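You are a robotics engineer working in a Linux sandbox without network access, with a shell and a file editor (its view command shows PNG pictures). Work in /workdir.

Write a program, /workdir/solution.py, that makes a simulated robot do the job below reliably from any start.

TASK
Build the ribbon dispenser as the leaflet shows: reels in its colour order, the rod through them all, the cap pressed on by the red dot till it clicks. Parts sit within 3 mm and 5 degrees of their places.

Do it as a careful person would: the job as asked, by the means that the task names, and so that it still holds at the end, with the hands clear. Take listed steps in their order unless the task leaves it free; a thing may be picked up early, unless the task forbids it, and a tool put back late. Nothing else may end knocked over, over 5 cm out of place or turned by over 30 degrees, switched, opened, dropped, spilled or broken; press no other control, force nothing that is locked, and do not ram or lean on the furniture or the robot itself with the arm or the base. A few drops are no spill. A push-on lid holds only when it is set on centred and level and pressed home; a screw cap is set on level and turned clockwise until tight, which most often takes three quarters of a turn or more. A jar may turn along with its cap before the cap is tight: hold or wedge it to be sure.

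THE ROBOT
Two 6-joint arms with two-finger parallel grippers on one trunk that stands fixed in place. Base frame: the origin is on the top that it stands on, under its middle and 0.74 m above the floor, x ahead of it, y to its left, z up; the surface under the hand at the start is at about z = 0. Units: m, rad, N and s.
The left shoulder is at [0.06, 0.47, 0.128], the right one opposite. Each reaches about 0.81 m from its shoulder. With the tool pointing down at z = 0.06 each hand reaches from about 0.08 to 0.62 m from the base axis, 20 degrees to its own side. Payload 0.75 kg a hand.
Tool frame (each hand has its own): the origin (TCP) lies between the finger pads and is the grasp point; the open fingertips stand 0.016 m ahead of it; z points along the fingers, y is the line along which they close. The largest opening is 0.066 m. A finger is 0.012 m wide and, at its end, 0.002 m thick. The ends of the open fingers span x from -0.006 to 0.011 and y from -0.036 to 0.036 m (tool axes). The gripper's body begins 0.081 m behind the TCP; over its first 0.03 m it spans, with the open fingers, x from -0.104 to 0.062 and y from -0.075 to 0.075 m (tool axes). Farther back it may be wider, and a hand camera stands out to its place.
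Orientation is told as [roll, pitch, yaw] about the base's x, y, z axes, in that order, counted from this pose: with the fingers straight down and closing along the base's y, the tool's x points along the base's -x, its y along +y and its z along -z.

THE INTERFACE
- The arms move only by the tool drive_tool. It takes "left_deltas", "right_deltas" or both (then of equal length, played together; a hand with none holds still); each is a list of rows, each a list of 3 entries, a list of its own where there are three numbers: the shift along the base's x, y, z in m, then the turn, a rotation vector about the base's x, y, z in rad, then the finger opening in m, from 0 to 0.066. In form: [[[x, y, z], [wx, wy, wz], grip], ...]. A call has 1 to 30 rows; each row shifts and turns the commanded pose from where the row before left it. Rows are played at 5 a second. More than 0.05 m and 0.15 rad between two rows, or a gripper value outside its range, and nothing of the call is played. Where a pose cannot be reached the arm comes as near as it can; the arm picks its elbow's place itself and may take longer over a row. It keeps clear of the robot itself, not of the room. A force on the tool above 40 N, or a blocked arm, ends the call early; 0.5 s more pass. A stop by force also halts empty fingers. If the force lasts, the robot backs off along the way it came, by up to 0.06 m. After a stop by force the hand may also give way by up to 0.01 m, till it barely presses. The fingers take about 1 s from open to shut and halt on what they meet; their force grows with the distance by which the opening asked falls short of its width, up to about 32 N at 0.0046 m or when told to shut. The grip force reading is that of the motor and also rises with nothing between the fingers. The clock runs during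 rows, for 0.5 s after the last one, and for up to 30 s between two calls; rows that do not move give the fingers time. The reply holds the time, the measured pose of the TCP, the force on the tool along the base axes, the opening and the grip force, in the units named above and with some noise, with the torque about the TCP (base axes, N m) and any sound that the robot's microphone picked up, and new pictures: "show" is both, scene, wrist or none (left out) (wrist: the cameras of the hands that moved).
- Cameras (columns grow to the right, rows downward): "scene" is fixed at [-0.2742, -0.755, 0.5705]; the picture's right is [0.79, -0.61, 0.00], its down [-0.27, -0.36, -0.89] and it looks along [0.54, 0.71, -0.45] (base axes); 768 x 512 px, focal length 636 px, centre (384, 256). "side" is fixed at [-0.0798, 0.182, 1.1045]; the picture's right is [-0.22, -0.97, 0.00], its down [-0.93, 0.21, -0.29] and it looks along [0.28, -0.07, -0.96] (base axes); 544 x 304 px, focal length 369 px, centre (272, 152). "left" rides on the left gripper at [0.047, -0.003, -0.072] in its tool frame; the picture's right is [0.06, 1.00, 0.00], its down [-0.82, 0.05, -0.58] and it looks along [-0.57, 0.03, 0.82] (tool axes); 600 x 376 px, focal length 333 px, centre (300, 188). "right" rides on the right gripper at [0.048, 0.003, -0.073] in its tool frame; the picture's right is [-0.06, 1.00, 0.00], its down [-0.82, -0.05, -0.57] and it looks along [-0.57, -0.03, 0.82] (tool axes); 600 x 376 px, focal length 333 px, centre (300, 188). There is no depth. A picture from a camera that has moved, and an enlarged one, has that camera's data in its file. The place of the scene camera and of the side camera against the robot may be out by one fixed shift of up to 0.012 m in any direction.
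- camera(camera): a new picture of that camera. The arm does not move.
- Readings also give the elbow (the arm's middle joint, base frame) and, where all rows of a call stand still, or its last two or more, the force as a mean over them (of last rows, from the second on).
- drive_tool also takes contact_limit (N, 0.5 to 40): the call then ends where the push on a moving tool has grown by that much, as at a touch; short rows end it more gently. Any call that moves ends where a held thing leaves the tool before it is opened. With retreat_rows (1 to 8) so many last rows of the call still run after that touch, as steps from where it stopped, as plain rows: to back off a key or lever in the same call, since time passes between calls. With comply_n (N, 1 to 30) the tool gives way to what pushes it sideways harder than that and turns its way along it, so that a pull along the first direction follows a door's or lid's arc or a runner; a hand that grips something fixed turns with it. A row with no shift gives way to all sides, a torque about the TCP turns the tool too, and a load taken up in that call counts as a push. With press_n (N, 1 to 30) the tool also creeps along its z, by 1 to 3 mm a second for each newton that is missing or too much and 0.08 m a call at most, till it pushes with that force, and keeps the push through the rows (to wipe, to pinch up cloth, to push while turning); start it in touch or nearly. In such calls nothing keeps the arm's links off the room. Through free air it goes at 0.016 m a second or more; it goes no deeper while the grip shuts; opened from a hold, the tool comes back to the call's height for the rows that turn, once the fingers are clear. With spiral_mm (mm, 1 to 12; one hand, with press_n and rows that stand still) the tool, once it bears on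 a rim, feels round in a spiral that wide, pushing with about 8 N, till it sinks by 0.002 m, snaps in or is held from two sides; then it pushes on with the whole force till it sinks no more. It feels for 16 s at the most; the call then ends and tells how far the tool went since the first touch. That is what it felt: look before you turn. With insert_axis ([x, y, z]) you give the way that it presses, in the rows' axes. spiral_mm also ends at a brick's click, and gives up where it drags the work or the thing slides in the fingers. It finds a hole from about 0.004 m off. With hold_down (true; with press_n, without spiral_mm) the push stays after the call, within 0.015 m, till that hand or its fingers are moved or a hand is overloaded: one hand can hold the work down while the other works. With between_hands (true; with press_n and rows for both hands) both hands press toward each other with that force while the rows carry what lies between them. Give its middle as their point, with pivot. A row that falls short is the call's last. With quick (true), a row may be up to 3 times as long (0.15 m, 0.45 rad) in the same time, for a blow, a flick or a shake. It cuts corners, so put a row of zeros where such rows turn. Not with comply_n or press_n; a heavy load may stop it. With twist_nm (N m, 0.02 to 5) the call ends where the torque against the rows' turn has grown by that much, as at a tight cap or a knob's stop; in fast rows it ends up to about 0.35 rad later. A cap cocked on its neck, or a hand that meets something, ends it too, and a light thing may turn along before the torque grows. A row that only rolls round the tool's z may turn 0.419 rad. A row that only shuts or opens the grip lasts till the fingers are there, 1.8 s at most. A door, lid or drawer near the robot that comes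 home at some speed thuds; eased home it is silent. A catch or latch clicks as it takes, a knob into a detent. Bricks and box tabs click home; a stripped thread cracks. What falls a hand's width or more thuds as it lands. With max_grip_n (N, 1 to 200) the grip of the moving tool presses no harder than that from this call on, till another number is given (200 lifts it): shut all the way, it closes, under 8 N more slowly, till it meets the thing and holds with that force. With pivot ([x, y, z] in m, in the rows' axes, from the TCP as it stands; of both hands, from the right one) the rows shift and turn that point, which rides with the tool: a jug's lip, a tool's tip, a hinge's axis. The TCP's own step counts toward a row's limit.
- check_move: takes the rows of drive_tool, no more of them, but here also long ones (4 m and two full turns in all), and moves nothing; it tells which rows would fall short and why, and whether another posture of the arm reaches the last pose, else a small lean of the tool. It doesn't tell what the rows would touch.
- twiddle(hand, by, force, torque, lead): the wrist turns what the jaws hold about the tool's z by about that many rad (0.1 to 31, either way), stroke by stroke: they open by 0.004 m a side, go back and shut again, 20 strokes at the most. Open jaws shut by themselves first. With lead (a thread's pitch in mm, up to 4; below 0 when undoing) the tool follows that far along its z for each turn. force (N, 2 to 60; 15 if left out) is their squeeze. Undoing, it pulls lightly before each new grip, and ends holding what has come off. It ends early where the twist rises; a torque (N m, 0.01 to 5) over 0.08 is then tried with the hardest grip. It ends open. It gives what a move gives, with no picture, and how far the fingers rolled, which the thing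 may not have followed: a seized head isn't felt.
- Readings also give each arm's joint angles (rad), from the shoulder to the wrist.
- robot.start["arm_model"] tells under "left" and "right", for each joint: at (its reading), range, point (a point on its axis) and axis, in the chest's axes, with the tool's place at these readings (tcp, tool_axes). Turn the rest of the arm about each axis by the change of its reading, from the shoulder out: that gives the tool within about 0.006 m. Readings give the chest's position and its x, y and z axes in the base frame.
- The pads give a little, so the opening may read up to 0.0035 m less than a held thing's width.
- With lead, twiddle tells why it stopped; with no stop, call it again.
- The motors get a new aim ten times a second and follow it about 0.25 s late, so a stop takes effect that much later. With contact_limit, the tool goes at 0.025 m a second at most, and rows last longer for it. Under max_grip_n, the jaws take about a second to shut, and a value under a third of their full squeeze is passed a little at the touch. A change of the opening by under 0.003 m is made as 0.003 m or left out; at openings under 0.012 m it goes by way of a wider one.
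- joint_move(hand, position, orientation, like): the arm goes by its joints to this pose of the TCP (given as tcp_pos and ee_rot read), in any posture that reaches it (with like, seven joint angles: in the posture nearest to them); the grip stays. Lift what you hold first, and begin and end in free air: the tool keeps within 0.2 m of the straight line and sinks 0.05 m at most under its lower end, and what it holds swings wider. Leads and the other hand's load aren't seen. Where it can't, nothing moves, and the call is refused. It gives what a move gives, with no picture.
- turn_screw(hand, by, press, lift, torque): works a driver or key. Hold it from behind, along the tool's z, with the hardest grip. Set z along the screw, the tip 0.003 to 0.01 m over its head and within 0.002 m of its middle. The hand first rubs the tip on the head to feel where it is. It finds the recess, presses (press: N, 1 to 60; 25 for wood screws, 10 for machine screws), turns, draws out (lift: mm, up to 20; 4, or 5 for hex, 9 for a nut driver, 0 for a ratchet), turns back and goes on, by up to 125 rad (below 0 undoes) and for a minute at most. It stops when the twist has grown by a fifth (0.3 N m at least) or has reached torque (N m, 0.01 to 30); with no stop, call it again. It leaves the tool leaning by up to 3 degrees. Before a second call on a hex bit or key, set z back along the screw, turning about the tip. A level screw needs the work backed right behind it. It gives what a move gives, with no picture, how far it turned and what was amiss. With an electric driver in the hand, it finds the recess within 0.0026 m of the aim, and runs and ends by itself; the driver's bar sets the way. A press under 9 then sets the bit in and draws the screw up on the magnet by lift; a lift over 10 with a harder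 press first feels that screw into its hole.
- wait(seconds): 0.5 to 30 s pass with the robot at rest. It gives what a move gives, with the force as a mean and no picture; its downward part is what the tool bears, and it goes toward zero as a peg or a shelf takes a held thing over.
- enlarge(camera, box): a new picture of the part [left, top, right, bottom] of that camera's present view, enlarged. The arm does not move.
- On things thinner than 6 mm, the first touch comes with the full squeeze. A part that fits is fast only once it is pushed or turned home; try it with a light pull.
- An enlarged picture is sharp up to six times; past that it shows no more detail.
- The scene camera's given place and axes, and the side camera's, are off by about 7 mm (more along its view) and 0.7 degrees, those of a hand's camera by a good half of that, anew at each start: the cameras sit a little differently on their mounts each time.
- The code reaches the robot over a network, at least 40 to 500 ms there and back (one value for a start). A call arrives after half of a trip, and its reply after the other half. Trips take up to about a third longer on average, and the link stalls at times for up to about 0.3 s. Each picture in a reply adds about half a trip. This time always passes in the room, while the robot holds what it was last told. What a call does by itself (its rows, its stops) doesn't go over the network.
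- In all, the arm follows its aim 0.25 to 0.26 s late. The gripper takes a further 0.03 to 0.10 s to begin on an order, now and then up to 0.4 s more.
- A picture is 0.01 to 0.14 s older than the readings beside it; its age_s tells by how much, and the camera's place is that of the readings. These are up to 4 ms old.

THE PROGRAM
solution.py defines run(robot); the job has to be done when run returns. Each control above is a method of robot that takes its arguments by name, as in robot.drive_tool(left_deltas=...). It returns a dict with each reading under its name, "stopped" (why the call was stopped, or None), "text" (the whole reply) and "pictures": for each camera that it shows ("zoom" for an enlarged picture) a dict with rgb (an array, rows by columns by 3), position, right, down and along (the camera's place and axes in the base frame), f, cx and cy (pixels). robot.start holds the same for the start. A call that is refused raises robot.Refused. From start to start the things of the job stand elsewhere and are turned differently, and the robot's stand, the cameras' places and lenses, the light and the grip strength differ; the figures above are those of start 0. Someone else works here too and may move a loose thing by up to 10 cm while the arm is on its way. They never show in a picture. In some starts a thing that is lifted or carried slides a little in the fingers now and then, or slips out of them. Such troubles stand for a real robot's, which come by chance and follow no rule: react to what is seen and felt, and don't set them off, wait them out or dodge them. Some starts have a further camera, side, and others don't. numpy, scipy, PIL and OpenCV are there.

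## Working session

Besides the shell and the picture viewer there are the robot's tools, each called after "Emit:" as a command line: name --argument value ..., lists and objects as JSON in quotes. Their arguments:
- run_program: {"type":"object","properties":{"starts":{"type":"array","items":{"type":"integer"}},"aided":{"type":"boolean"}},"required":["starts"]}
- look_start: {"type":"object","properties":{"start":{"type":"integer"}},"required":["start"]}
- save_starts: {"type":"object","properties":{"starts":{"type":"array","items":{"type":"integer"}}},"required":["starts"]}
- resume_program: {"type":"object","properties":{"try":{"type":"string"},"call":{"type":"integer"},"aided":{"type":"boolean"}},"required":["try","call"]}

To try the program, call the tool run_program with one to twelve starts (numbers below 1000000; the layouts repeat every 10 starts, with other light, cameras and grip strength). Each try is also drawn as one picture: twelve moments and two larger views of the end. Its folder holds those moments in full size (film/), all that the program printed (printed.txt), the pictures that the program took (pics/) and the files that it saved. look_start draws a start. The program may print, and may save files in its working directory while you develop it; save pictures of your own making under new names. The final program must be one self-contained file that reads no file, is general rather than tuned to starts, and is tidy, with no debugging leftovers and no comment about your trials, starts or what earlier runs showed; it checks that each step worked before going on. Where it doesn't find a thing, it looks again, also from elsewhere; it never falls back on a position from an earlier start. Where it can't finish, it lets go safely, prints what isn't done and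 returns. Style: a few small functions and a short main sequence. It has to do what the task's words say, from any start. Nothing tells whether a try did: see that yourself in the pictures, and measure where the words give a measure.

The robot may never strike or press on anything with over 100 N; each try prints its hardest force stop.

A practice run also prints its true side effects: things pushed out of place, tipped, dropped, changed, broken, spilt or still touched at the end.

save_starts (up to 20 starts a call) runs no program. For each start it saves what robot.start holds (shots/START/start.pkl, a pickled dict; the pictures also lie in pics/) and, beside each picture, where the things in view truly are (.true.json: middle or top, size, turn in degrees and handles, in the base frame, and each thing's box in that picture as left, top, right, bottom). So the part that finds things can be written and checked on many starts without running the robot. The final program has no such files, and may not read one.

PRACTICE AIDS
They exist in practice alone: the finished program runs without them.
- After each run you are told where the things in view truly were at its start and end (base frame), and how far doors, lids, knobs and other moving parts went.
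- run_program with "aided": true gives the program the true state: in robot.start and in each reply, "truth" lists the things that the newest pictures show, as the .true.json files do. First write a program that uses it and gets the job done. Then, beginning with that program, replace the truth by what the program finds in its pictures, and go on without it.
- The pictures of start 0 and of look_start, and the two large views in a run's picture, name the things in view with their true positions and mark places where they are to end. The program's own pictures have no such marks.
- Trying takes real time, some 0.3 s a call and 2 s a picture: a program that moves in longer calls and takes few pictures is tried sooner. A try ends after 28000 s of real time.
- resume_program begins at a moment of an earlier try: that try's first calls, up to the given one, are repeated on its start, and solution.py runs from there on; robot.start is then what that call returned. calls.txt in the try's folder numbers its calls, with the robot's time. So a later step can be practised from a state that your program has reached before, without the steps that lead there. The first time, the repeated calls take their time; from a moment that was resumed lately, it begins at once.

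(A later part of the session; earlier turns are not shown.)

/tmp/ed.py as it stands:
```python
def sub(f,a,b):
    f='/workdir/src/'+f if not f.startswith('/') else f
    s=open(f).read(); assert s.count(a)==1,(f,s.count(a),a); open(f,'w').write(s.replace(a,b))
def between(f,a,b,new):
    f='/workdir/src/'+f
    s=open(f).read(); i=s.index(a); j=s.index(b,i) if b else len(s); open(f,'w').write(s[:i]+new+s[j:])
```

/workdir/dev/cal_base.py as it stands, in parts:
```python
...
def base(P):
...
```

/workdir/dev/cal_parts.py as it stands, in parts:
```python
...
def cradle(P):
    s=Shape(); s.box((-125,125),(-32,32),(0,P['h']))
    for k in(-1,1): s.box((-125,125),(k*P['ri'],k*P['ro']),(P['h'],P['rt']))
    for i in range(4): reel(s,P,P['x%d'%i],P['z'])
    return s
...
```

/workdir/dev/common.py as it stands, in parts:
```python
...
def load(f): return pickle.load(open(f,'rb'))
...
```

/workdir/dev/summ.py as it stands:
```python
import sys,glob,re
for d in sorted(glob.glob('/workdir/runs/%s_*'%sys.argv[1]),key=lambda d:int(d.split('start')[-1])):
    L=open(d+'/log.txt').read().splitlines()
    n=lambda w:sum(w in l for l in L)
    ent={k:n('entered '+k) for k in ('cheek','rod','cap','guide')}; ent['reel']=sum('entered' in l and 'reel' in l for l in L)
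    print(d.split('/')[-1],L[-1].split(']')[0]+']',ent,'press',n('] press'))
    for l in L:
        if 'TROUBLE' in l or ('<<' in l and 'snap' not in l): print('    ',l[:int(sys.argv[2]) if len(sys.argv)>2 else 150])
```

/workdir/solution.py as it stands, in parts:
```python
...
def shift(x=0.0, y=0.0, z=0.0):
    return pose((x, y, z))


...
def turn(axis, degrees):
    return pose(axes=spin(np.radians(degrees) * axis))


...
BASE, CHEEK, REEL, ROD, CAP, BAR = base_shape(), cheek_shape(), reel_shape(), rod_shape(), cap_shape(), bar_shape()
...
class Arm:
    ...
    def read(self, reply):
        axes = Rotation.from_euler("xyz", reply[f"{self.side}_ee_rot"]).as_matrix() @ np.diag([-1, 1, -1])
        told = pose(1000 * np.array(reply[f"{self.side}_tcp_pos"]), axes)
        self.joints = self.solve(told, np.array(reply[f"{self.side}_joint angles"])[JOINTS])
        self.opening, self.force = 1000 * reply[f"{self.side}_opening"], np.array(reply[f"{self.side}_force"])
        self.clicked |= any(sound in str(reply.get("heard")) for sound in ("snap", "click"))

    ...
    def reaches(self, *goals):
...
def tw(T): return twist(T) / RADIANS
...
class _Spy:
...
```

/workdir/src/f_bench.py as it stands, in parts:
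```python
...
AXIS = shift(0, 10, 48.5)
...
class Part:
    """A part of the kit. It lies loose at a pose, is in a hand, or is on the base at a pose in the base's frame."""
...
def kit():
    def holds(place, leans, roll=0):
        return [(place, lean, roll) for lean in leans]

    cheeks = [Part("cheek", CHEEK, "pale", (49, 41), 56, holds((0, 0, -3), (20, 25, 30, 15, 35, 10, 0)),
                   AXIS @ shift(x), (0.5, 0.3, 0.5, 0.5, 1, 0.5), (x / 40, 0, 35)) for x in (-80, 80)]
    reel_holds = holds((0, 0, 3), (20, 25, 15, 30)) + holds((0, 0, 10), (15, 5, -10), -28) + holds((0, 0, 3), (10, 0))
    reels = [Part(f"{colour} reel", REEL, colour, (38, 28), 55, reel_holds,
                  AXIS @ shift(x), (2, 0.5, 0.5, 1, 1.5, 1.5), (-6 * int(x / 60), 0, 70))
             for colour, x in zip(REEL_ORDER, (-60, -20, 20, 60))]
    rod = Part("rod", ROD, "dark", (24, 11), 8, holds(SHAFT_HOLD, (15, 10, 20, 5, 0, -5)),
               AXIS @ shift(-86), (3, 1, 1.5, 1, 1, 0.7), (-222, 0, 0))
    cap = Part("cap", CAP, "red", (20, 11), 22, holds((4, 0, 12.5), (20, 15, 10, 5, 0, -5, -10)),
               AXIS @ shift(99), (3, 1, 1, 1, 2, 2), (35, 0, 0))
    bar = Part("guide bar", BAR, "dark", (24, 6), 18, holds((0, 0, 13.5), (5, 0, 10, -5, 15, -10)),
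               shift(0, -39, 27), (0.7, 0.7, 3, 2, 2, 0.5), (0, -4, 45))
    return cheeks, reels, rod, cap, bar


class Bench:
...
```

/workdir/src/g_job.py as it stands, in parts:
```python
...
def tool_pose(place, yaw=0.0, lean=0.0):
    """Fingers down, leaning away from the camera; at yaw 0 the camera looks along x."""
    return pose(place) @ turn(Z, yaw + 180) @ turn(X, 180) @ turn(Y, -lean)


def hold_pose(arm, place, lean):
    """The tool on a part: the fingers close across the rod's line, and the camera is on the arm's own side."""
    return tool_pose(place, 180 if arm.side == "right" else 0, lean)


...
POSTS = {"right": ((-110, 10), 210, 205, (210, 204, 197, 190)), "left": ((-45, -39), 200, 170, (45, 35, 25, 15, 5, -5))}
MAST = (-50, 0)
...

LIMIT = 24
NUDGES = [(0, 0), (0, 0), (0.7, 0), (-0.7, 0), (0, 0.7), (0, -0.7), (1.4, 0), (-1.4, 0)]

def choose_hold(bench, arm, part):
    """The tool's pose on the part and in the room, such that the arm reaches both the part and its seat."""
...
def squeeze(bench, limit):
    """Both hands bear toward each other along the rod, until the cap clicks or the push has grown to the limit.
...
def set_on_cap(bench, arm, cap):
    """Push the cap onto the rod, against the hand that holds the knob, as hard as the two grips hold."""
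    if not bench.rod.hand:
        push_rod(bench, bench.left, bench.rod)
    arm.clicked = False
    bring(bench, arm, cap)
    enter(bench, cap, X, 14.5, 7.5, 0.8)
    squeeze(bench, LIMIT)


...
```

```bash
cd /workdir && python3 dev/summ.py 023 130; grep -n "unreachable" runs/023_start32/log.txt | tail -18 | cut -c1-330 | head -8; grep -n "press\|back up\|<<\|placed cap" runs/023_start31/log.txt | cut -c1-190
```

```text
023_start30 [c409 t752 p55] {'cheek': 2, 'rod': 2, 'cap': 1, 'guide': 1, 'reel': 4} press 23
023_start31 [c474 t833 p61] {'cheek': 2, 'rod': 2, 'cap': 1, 'guide': 1, 'reel': 4} press 27
023_start32 [c540 t836 p84] {'cheek': 2, 'rod': 2, 'cap': 1, 'guide': 0, 'reel': 4} press 24
     [c460 t796 p75] TROUBLE guide bar the guide bar is out of reach
     [c480 t809 p77] TROUBLE guide bar the guide bar is out of reach
     [c500 t818 p80] TROUBLE guide bar the guide bar is out of reach
     [c520 t827 p82] TROUBLE guide bar the guide bar is out of reach
     [c540 t836 p84] TROUBLE guide bar the guide bar is out of reach
023_start35 [c463 t790 p73] {'cheek': 2, 'rod': 2, 'cap': 1, 'guide': 2, 'reel': 4} press 15
023_start46 [c434 t710 p58] {'cheek': 2, 'rod': 2, 'cap': 1, 'guide': 1, 'reel': 4} press 7
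470:[c523 t836 p82]    unreachable right hand would fall short: row 3, 4, 5, 6, 7, 8 (row 3: the arm would meet the robot's body; short by 0.032 m and 0.0 rad; another posture of the arm reaches the last pose)
471:[c524 t836 p82]    unreachable right hand would fall short: row 3, 4, 5, 6, 7, 8 (row 3: the arm would meet the robot's body; short by 0.03 m and 0.0 rad; another posture of the arm reaches the last pose)
472:[c525 t836 p82]    unreachable right hand would fall short: row 3, 4, 5, 6, 7, 8 (row 3: the arm would meet the robot's body; short by 0.035 m and 0.0 rad; another posture of the arm reaches the last pose)
473:[c526 t836 p83]    unreachable right hand would fall short: row 3 (row 3: the arm would meet the robot's body; short by 0.029 m and 0.0 rad; another posture of the arm reaches the last pose)
474:[c527 t836 p83]    unreachable right hand would fall short: row 3, 4, 5, 6, 7, 8 (row 3: the arm would meet the robot's body; short by 0.034 m and 0.0 rad; another posture of the arm reaches the last pose)
475:[c528 t836 p83]    unreachable right hand would fall short: row 3 (row 3: the arm would meet the robot's body; short by 0.026 m and 0.0 rad; another posture of the arm reaches the last pose)
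476:[c529 t836 p83]    unreachable right hand would fall short: row 3, 4, 5, 6, 7, 8 (row 3: the arm would meet the robot's body; short by 0.027 m and 0.0 rad; another posture of the arm reaches the last pose)
477:[c530 t836 p83]    unreachable right hand would fall short: row 3, 4, 5, 6, 7, 8 (row 3: the arm would meet the robot's body; short by 0.024 m and 0.0 rad; another posture of the arm reaches the last pose)
368:[c364 t648 p50] press [-99.84   0.15   1.59] [109.6    0.13  12.7 ] [-6.34 -1.77 -1.29] [ 3.4  -0.07  1.7 ] ['left', 'right']
369:[c365 t650 p50] press [-99.36   0.05   2.3 ] [109.18  -0.58  12.8 ] [-9.72 -0.7  -1.09] [ 6.24 -3.13  1.09] ['left', 'right']
370:[c366 t651 p50] press [-98.85  -0.19   2.39] [107.59  -0.92  13.08] [-11.86  -2.75  -0.58] [ 5.34 -2.81  1.99] ['left', 'right']
371:[c367 t652 p50] press [-98.62   0.18   1.79] [106.89  -0.64  12.3 ] [-18.9   -4.7    1.23] [10.77 -6.23 -1.71] ['left', 'right']
372:[c368 t653 p50] press [-98.41   0.58   1.11] [107.03  -0.13  11.92] [-22.37  -3.33   1.23] [13.4  -5.08 -0.61] ['left', 'right']
373:[c369 t654 p51] press [-98.53   0.69   1.02] [106.78   0.33  11.63] [-22.2   -4.63   2.33] [17.9  -5.28  1.68] ['right']
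374:[c370 t655 p51] press [-98.72   0.67   0.06] [106.41   0.4   11.73] [-21.18  -3.66   1.93] [18.85 -3.09  6.28] ['right']
375:[c371 t656 p51] press [-98.94   0.92  -0.33] [106.21   0.21  11.73] [-17.24  -1.74   1.22] [19.74 -3.21  6.28] ['right']
376:[c372 t658 p51] press [-99.34   1.21  -0.32] [105.8    0.38  11.85] [-11.21  -0.56   5.51] [19.58 -1.91  8.98] ['right']
377:[c373 t659 p51] press [-99.53   1.1   -0.61] [104.97   0.05  11.74] [-9.49  0.1   4.01] [20.69 -1.33  7.27] ['right']
378:[c374 t660 p51] press [-99.62   1.08  -1.31] [104.18  -0.04  11.92] [-9.66  1.61 10.31] [20.56  2.07  6.77] ['right']
379:[c375 t661 p51] press [-98.97   0.84  -2.28] [103.17  -0.21  11.97] [-10.26   1.92   2.81] [20.42  0.48  6.87] ['right']
380:[c376 t662 p51] press [-99.51   0.71  -2.37] [102.66   0.    11.78] [-8.77  1.29  2.51] [25.27 -2.13  7.37] ['right']
384:[c384 t676 p51] placed cap True [ 1.09  0.06 -0.34 -0.19  0.19 -0.46]
385:[c385 t676 p51] back up left 30
388:[c394 t692 p52] back up right 30
391:[c404 t711 p52] press [-128.54    0.14   10.97] [133.2   -0.69  10.49] [ 1.3  -0.13 -0.1 ] [ 2.09 -0.54 -0.69] ['left', 'right']
392:[c405 t712 p52] press [-128.43    0.12   11.08] [132.02  -1.75  10.46] [-6.92 -1.14 -1.43] [ 5.19 -0.71 -0.48] ['left', 'right']
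393:[c406 t713 p52] press [-127.57   -0.55   11.17] [131.07  -2.3   11.03] [-7.65 -2.13  0.27] [ 6.03 -3.04 -0.09] ['left', 'right']
394:[c407 t714 p52] press [-125.78   -0.66   12.93] [129.38  -1.26  11.49] [-10.56  -2.47   1.06] [ 8.11 -3.99  1.62] ['left', 'right']
395:[c408 t716 p52] press [-124.8    -0.66   11.27] [128.29  -1.04  11.07] [-9.47 -2.8   2.56] [ 8.5  -4.3   1.82] ['left', 'right']
396:[c409 t717 p52] press [-123.19   -1.47    9.86] [126.26  -0.34  10.69] [-10.5   -4.17   1.75] [ 7.08 -5.66 -0.99] ['left', 'right']
397:[c410 t718 p52] press [-122.86    0.9     9.74] [125.93  -0.15  10.9 ] [-12.69  -4.02  -0.25] [ 8.22 -3.29  2.42] ['left', 'right']
398:[c411 t719 p52] press [-122.3     0.28    8.4 ] [125.98  -1.02   9.81] [-12.28  -2.74   4.15] [13.96 -1.52  3.04] ['left', 'right']
399:[c412 t720 p52] press [-122.2     0.48    8.4 ] [125.96  -1.79   8.71] [-16.05  -2.04   0.64] [15.63 -2.86  2.54] ['left', 'right']
400:[c413 t721 p52] press [-122.11    0.81    8.39] [125.79  -2.07   7.61] [-16.38  -3.14   2.74] [18.79 -5.12  1.05] ['left', 'right']
401:[c414 t723 p52] press [-121.95    0.72    7.93] [125.44  -1.25   7.79] [-20.68  -2.75   3.53] [21.66 -6.68 -1.45] ['left', 'right']
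402:[c415 t724 p52] press [-121.05    0.69    8.42] [124.58  -1.15   8.5 ] [-21.37  -2.53   1.92] [16.81 -4.18 -0.16] ['left']
403:[c416 t725 p52] press [-121.15    2.06    7.8 ] [124.39  -0.95   8.59] [-20.2    0.65   2.44] [15.56 -2.15  0.05] ['left']
404:[c417 t726 p52]   << drive_tool {'heard': 'snap'}
405:[c417 t726 p52] press [-120.54   -0.47    8.05] [124.75   0.51   9.2 ] [-26.38  -2.82   3.01] [18.69 -1.01 -1.64] ['left']
409:[c426 t742 p53] placed cap True [ 1.08 -0.01 -0.22 -0.18  0.22 -0.18]
```

```bash
cd /workdir && ls shots | head -30 | tr '\n' ' '; python3 - <<'EOF'
import json,glob
rows={}
for s in range(10):
    T={}
    for f in glob.glob(f'shots/{s}/**/*.true.json',recursive=True):
        d=json.load(open(f)); d=d['things'] if isinstance(d,dict) else d
        for t in d: T.setdefault(t['name'],t)
    print(s,end=' ')
    for n in ('dispenser base','parts board','guide bar','reel cradle','reel rod','red rod cap','cap rest','leaflet'):
        t=T.get(n)
        print(n.split()[-1], (round(t['centre'][0]*1e3),round(t['centre'][1]*1e3),round(t['yaw'])) if t else None,end=' | ')
    print()
EOF
grep -h "hold (\|helper\|back up" runs/021_*/log.txt runs/023_*/log.txt | sed 's/^\[[^]]*\] //; s/\[.*//' | sort | uniq -c
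```

```text
0 1 10 11 12 13 14 15 16 17 18 19 2 3 4 5 6 7 8 9 0 base (202, 37, -94) | board (188, -216, -104) | bar (171, -279, -104) | cradle (234, 310, -61) | rod (29, 167, 10) | cap (-1, -175, 123) | rest None | leaflet None | 
1 base (183, -87, -89) | board (311, -290, -88) | bar (313, -355, -88) | cradle (173, 235, -99) | rod (22, 214, 8) | cap (24, -224, 115) | rest (24, -224, -65) | leaflet (417, 77, -93) | 
2 base (149, -46, -107) | board (226, -360, -88) | bar (228, -425, -88) | cradle (313, 133, -77) | rod (110, 257, -25) | cap (-8, -265, 120) | rest None | leaflet (491, -124, -92) | 
3 base (176, -60, -63) | board (236, -325, -106) | bar (217, -388, -106) | cradle (169, 199, -104) | rod (3, 222, -32) | cap (100, -238, 82) | rest (100, -238, -98) | leaflet (427, -42, -92) | 
4 base (173, -49, -73) | board (253, -312, -98) | bar (244, -376, -98) | cradle (170, 212, -75) | rod (28, 206, 24) | cap (75, -286, 73) | rest (75, -286, -107) | leaflet None | 
5 base (202, -45, -58) | board (281, -307, -118) | bar (251, -365, -118) | cradle (216, 211, -76) | rod (24, 224, -23) | cap (15, -286, 94) | rest None | leaflet (464, 63, -95) | 
6 base (181, 62, -87) | board (184, -195, -91) | bar (183, -260, -91) | cradle (194, 347, -101) | rod (10, 242, 7) | cap (98, -172, 127) | rest None | leaflet None | 
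7 base (204, -39, -83) | board (247, -347, -81) | bar (258, -412, -81) | cradle (231, 230, -88) | rod (85, 223, -1) | cap (144, -329, 101) | rest None | leaflet (447, 36, -97) | 
8 base (143, 23, -75) | board (192, -239, -95) | bar (187, -304, -95) | cradle (230, 323, -90) | rod (8, 249, -28) | cap (35, -220, 71) | rest None | leaflet None | 
9 base (206, 63, -101) | board (217, -208, -123) | bar (182, -262, -123) | cradle (243, 340, -104) | rod (58, 201, 23) | cap (62, -232, 58) | rest None | leaflet (452, 94, -88) | 
      3 back up left 30
      3 back up right 30
      1 helper left 35 
      9 helper left 45 
      3 helper left 5 
     14 helper right 210 
     59 hold (0, 0, -3) 20 0 margin 10
      6 hold (0, 0, 10) -10 -28 margin 10
      2 hold (0, 0, 10) 15 -28 margin 10
      2 hold (0, 0, 10) 15 -28 margin 4
      6 hold (0, 0, 10) 5 -28 margin 10
      3 hold (0, 0, 10) 5 -28 margin 4
      2 hold (0, 0, 13.5) -5 0 margin 10
     20 hold (0, 0, 13.5) 5 0 margin 10
      7 hold (0, 0, 3) 15 0 margin 10
     91 hold (0, 0, 3) 20 0 margin 10
      2 hold (4, 0, 12.5) -10 0 margin 10
      1 hold (4, 0, 12.5) -10 0 margin 4
      1 hold (4, 0, 12.5) -5 0 margin 4
      1 hold (4, 0, 12.5) 0 0 margin 4
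      2 hold (4, 0, 12.5) 15 0 margin 10
     28 hold (4, 0, 12.5) 20 0 margin 10
     28 hold (52, 0, 6) 15 0 margin 10
```

```bash
cd /workdir && cat > /tmp/e2.py <<'EOF'
exec(open('/tmp/ed.py').read())
sub('g_job.py','LIMIT = 24\n','')
sub('g_job.py','squeeze(bench, LIMIT)','squeeze(bench, 24)')
sub('f_bench.py','''    bar = Part("guide bar", BAR, "dark", (24, 6), 18, holds((0, 0, 13.5), (5, 0, 10, -5, 15, -10)),
''','''    bar_holds = [hold for roll in (0, -13, -26) for hold in holds((0, 0, 13.5), (5, -5, 12, -10), roll)]
    bar = Part("guide bar", BAR, "dark", (24, 6), 18, bar_holds,
''')
EOF
python3 /tmp/e2.py && dev/build.sh && cat > dev/reachtest.py <<'EOF'
def run(robot):
    import glob
    robot=_Spy(robot); bench=Bench(robot); rng=np.random.default_rng(SEED); U=rng.uniform
    errs=[_pickle.load(open(f,'rb')) for f in sorted(glob.glob('/workdir/runs/02[13]_*/moves.pkl'))]
    global say
    said=[]
    def say(*a): said.append(a)
    def flat(x,y,z,yaw): return shift(x,y,z)@turn(Z,yaw)
    def far(T,arm): return np.linalg.norm((T[:3,3]-arm.pivots[0])[:2])
    for k in range(40):
        M=errs[rng.integers(len(errs))]
        for arm in (bench.left,bench.right):
            m=[m for m in M if m['side']==arm.side and m['at'][2,3]<80][-1]; arm.errors,arm.sag=m['err'],m['sag']
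        while True:
            by=U(-95,70); base=flat(U(138,215),by,0,U(-122,-57))
            board=flat(U(175,320),by-U(200,320),0,U(-124,-57)); cradle=flat(U(165,320),by+U(180,325),0,U(-120,-58))
            P=[board@shift(x,0,49) for x in (-95,-35)]+[cradle@shift(x,0,38) for x in (-90,-30,30,90)]
            P+=[flat(U(0,115),U(165,260),24,U(-122,-58))@shift(-81.5),flat(U(-10,145),U(-330,-170),20,U(-125,-55)),board@shift(65,0,24)]
            A=[bench.right]*2+[bench.left]*5+[bench.right]*2
            if min(far(T@shift(52*(i==6)),a) for i,(T,a) in enumerate(zip(P,A)))>148: break
        bench.base=base; out=[]
        order=rng.permutation(4); P[2:6]=[P[2+i] for i in order]
        for part,T,arm in zip(bench.parts,P,A):
            part.pose=T; said.clear()
            try:
                choose_hold(bench,arm,part); s=said[-1]
                if (s[1],s[2],s[3])!=part.holds[0] or s[5]!=10: out.append(f'{part.name[:3]} d{far(T,arm):.0f} l{s[2]} r{s[3]} m{s[5]}')
            except Trouble:
                out.append(f'FAIL {part.name} {tw(T).round()[[0,1,5]]} d{far(T,arm):.0f} '+str([a[1][28:120] for a in said[-2:]]))
        for arm,x in ((bench.left,-119),(bench.right,123)):
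            tips=base@AXIS@hold_pose(arm,(x,0,-2),30)@shift(2.4,0,-16)
            if not arm.reaches(tips@shift(z=-50),tips): out.append('FAIL back '+arm.side)
        for arm in (bench.left,bench.right):
            target,distance,height,yaws=POSTS[arm.side]
            if not any(np.linalg.norm(g[:2,3]-MAST)>130 and arm.reaches(g) for g in (base@shift(*target)@turn(Z,yaw)@tool_pose((-distance,0,height),0,10) for yaw in yaws)): out.append('FAIL post '+arm.side)
        print(k,tw(base).round()[[0,1,5]],'; '.join(out),flush=True)
EOF
cp solution.py /tmp/sol_keep.py; (echo "SEED=1"; cat dev/reachtest.py) >> solution.py
```

```text
1368 solution.py
```

Emit:
run_program --starts '[32]' --aided true

```text
start 32: the program ran to its end; ended at 215 s after 614 calls; force stops 0; side effects: none; picture: runs/024_start32/film.png
truly, at the start (base frame, m): dispenser base middle [0.149, -0.046, 0.018], turned -107.0 degrees; dispenser cheek middle [0.223, -0.265, 0.043], turned -88.0 degrees; dispenser cheek middle [0.225, -0.325, 0.043], turned -88.0 degrees; red satin reel middle [0.32, 0.104, 0.038], turned -77.0 degrees; yellow satin reel middle [0.292, 0.221, 0.038], turned -77.0 degrees; green satin reel middle [0.333, 0.046, 0.038], turned -77.0 degrees; blue satin reel middle [0.306, 0.163, 0.038], turned -77.0 degrees; guide bar middle [0.228, -0.425, 0.024], turned -88.0 degrees; reel rod middle [0.11, 0.257, 0.024], turned -25.0 degrees; red rod cap middle [-0.008, -0.265, 0.02], turned 120.0 degrees; leaflet middle [0.491, -0.124, 0.133], turned -92.0 degrees; reel cradle middle [0.313, 0.133, 0.008], turned -77.0 degrees; orange overlock cone middle [0.53, 0.405, 0.051], turned -90.0 degrees; parts board middle [0.226, -0.36, 0.009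], turned -88.0 degrees; rod rest middle [0.109, 0.253, 0.012], turned -115.0 degrees; teal overlock cone middle [0.55, 0.48, 0.051], turned -90.0 degrees
truly, at the end (base frame, m): dispenser base middle [0.149, -0.046, 0.018], turned -107.0 degrees; dispenser cheek middle [0.223, -0.265, 0.043], turned -88.0 degrees; dispenser cheek middle [0.225, -0.325, 0.043], turned -88.0 degrees; red satin reel middle [0.32, 0.104, 0.038], turned -77.0 degrees; yellow satin reel middle [0.292, 0.221, 0.038], turned -77.0 degrees; green satin reel middle [0.333, 0.046, 0.038], turned -77.0 degrees; blue satin reel middle [0.306, 0.163, 0.038], turned -77.0 degrees; guide bar middle [0.228, -0.425, 0.024], turned -88.0 degrees; reel rod middle [0.11, 0.257, 0.024], turned -25.0 degrees; red rod cap middle [-0.008, -0.265, 0.02], turned 120.0 degrees; leaflet middle [0.491, -0.124, 0.133], turned -92.0 degrees; reel cradle middle [0.313, 0.133, 0.008], turned -77.0 degrees; orange overlock cone middle [0.53, 0.405, 0.051], turned -90.0 degrees; parts board middle [0.226, -0.36, 0.009], turned -88.0 degrees; rod rest middle [0.109, 0.253, 0.012], turned -115.0 degrees; teal overlock cone middle [0.55, 0.48, 0.051], turned -90.0 degrees
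0 [149.  62. -60.] 
1 [158. -61. -73.] cap d159 l5 r0 m10
2 [179. -88. -92.] che d176 l0 r0 m10; gui d156 l5 r-26 m10
3 [ 153.   37. -117.] 
4 [207. -15. -95.] 
5 [162. -33. -77.] 
6 [ 180.  -39. -109.] 
7 [166.  25. -93.] 
8 [144. -12. -90.] 
9 [ 168.  -64. -107.] 
10 [167. -32. -89.] yel d197 l15 r0 m10
11 [187.  38. -98.] 
12 [ 177.  -70. -113.] 
13 [ 168.  -69. -121.] gui d163 l-5 r0 m10
14 [190.  56. -77.] 
15 [182. -25. -59.] 
16 [ 214.  -72. -122.] 
17 [ 202.   38. -110.] 
18 [154.  16. -99.] 
19 [146. -54. -91.] 
20 [163. -59. -87.] 
21 [ 193.  -26. -102.] 
22 [149. -30. -86.] cap d180 l15 r0 m10
23 [ 209.   -4. -122.] 
24 [206.  37. -63.] cap d152 l10 r0 m10
25 [ 206.  -35. -109.] 
26 [ 166.   28. -116.] yel d166 l-10 r-28 m10
27 [184. -23. -90.] cap d169 l10 r0 m10
28 [ 143.  -66. -117.] 
29 [194. -57. -91.] 
30 [152. -13. -69.] cap d170 l5 r0 m10
31 [ 150.   30. -109.] blu d158 l-10 r-28 m0
32 [ 175.   70. -103.] gre d190 l15 r0 m10; blu d150 l5 r-28 m10
33 [153.  22. -81.] 
34 [184.  -5. -80.] 
35 [149.  47. -66.] cap d161 l15 r0 m10
36 [163.  36. -74.] 
37 [196. -72. -76.] che d185 l15 r0 m10; gui d168 l5 r-13 m10
38 [184. -72. -69.] che d173 l0 r0 m4; cap d187 l15 r0 m10
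39 [173. -29. -62.] cap d156 l-5 r0 m10
```

```bash
cd /workdir && cat > /tmp/e3.py <<'EOF'
exec(open('/tmp/ed.py').read())
sub('f_bench.py','(20, 25, 30, 15, 35, 10, 0))','(20, 25, 30, 15, 35, 10, 0, -8))')
EOF
python3 /tmp/e3.py; dev/build.sh; grep STEP runs/023_start32/log.txt; cp runs/023_start32/state9.pkl dev/resume.pkl
```

```text
1368 solution.py
[c0 t0 p0] STEP 0 call 0
[c49 t95 p8] STEP 1 call 49
[c89 t164 p12] STEP 2 call 89
[c138 t265 p25] STEP 3 call 138
[c184 t350 p30] STEP 4 call 184
[c223 t420 p34] STEP 5 call 223
[c250 t473 p44] STEP 6 call 250
[c307 t573 p58] STEP 7 call 307
[c336 t616 p64] STEP 8 call 336
[c431 t770 p69] STEP 9 call 431
```

Emit:
resume_program --try "023_start32" --call 431 --aided true

```text
start 32: the program ran to its end; ended at 910 s after 73 calls; force stops 0; side effects: none; picture: runs/025_start32/film.png
truly, at the start (base frame, m): dispenser base middle [0.149, -0.046, 0.018], turned -107.0 degrees; dispenser cheek middle [0.223, -0.265, 0.043], turned -88.0 degrees; dispenser cheek middle [0.225, -0.325, 0.043], turned -88.0 degrees; red satin reel middle [0.32, 0.104, 0.038], turned -77.0 degrees; yellow satin reel middle [0.292, 0.221, 0.038], turned -77.0 degrees; green satin reel middle [0.333, 0.046, 0.038], turned -77.0 degrees; blue satin reel middle [0.306, 0.163, 0.038], turned -77.0 degrees; guide bar middle [0.228, -0.425, 0.024], turned -88.0 degrees; reel rod middle [0.11, 0.257, 0.024], turned -25.0 degrees; red rod cap middle [-0.008, -0.265, 0.02], turned 120.0 degrees; leaflet middle [0.491, -0.124, 0.133], turned -92.0 degrees; reel cradle middle [0.313, 0.133, 0.008], turned -77.0 degrees; orange overlock cone middle [0.53, 0.405, 0.051], turned -90.0 degrees; parts board middle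 [0.226, -0.36, 0.009], turned -88.0 degrees; rod rest middle [0.109, 0.253, 0.012], turned -115.0 degrees; teal overlock cone middle [0.55, 0.48, 0.051], turned -90.0 degrees
truly, at the end (base frame, m): dispenser base middle [0.148, -0.047, 0.018], turned -107.0 degrees; dispenser cheek middle [0.135, -0.127, 0.042], turned -107.0 degrees; dispenser cheek middle [0.182, 0.026, 0.042], turned -107.0 degrees; red satin reel middle [0.175, 0.006, 0.048], turned -107.0 degrees; yellow satin reel middle [0.163, -0.033, 0.048], turned -107.0 degrees; green satin reel middle [0.151, -0.071, 0.048], turned -107.0 degrees; blue satin reel middle [0.14, -0.109, 0.048], turned -108.0 degrees; guide bar middle [0.11, -0.036, 0.027], turned -107.0 degrees; reel rod middle [0.16, -0.046, 0.048], turned -17.0 degrees; red rod cap middle [0.129, -0.146, 0.048], turned 163.0 degrees; parts board middle [0.226, -0.36, 0.009], turned -88.0 degrees; rod rest middle [0.109, 0.253, 0.012], turned -115.0 degrees; teal overlock cone middle [0.55, 0.48, 0.051], turned -90.0 degrees; reel cradle middle [0.313, 0.134, 0.008], turned -77.0 degrees; cap rest middle [-0.009, -0.266, 0.006], turned -60.0 degrees; leaflet middle [0.491, -0.124, 0.133], turned -92.0 degrees
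Done.
```

```bash
cd /workdir && rm dev/resume.pkl; grep -v "unreachable\|learn\|sight" runs/025_start32/log.txt | cut -c1-220
```

```text
[c431 t0 p1] STEP 9 call 431
[c438 t788 p1] helper left 45 [ 23.83 183.41 169.76]
[c442 t796 p4] #1 rest ['BOARD 0.90/264 [-0.   0.   0.1 -0.  -0.   0. ]']
[c442 t796 p4] #2 guide bar ['BAR 0.94/91 [ 0.5  0.  -0.  -0.  -0.   0. ]']
[c450 t796 p5] hold (0, 0, 13.5) -10 -13 margin 10
[c455 t810 p5] #3 pick guide bar [-1.4  0.7 -3.1  1.5  0.1 -0.1] z 21.8 ['BAR 0.97/187 [-1.4  0.7 -3.1  1.5  0.1 -0.1]']
[c460 t810 p6] hold (0, 0, 13.5) 5 -13 margin 10
[c462 t815 p6] #4 pick guide bar [-0.1  0.3  0.5  0.2  0.3  0. ] z 22.3 ['BAR 0.95/173 [-0.1  0.3  0.5  0.2  0.3  0. ]']
[c467 t815 p6] hold (0, 0, 13.5) 5 -13 margin 10
[c473 t827 p6] grip 16.8 [ 0.15 -0.61 -0.13  0.13 -0.13 -0.16]
[c481 t843 p16] #7 measure guide bar [ 1.2 -0.1  2.8 -0.8 -0.6 -0.4] ['BAR 0.91/196 [ 1.2 -0.1  2.8 -0.8 -0.6 -0.4]']
[c481 t843 p16] #8 measure guide bar [ 1.2 -0.1  2.8 -0.8 -0.6 -0.4] ['BAR 0.91/196 [ 1.2 -0.1  2.8 -0.8 -0.6 -0.4]']
[c481 t843 p16]    truth guide bar est-true [-4.48 -1.1  -1.26] yaw -108.0 tilt 0 est pitch 0.86
[c486 t860 p19] #11 measure guide bar [-0.2 -0.  -1.1  0.3  0.8 -0.1] ['BAR 0.90/187 [-0.2 -0.  -1.1  0.3  0.8 -0.1]']
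[c486 t860 p19] #12 measure guide bar [-0.2 -0.  -1.1  0.3  0.8 -0.1] ['BAR 0.90/187 [-0.2 -0.  -1.1  0.3  0.8 -0.1]']
[c486 t860 p19]    truth guide bar est-true [-4.53  0.19 -1.91] yaw -107.0 tilt 1 est pitch -0.76
[c486 t860 p19] line up guide bar [ 0.  0. 17.] [ 1.99  0.25 -0.27 -0.59 -0.08  0.05] in hand [  2.03   0.09  11.61 179.36   0.84  -7.5 ]
[c489 t865 p23] #15 measure guide bar [ 0.2 -0.   0.1 -0.1  0.  -0. ] ['BAR 0.89/188 [ 0.2 -0.   0.1 -0.1  0.  -0. ]']
[c489 t865 p23] #16 measure guide bar [ 0.2 -0.   0.1 -0.1  0.  -0. ] ['BAR 0.89/188 [ 0.2 -0.   0.1 -0.1  0.  -0. ]']
[c489 t865 p23]    truth guide bar est-true [-4.48 -0.59 -1.75] yaw -107.0 tilt 2 est pitch -1.01
[c489 t865 p23] line up guide bar [ 0.  0. 17.] [ 0.27  0.17  0.18 -0.51  0.33  0.05] in hand [  2.25   0.11  11.46 179.24   0.9   -7.44]
[c490 t872 p23] enter guide bar [-0.16 -1.7   7.55  0.02  0.05  0.27] [-0.6 -7.  -3.4]
[c492 t872 p23] #19 measure guide bar [ 1.2 -0.   0.6  0.8 -0.2 -0. ] ['BAR 0.92/181 [ 1.2 -0.   0.6  0.8 -0.2 -0. ]']
[c492 t872 p23] #20 measure guide bar [ 1.2 -0.   0.6  0.8 -0.2 -0. ] ['BAR 0.92/181 [ 1.2 -0.   0.6  0.8 -0.2 -0. ]']
[c492 t872 p23]    truth guide bar est-true [-5.05 -1.89 -0.76] yaw -107.0 tilt 2 est pitch -0.56
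[c492 t872 p23] entered guide bar [ 0.37 -0.79  7.15  1.52 -0.1  -0.03] in hand [   3.36    0.11   10.78 -179.66   -0.89    7.71]
[c498 t881 p35] #23 measure guide bar [ 0.  -1.1 -0.  -1.   0.1  0.1] ['BAR 0.75/219 [ 0.  -1.1 -0.  -1.   0.1  0.1]']
[c498 t881 p35] #24 measure guide bar [ 0.  -1.1 -0.  -1.   0.1  0.1] ['BAR 0.75/219 [ 0.  -1.1 -0.  -1.   0.1  0.1]']
[c498 t881 p35] placed guide bar True [ 0.04 -1.14 -0.03 -1.    0.08  0.09]
```

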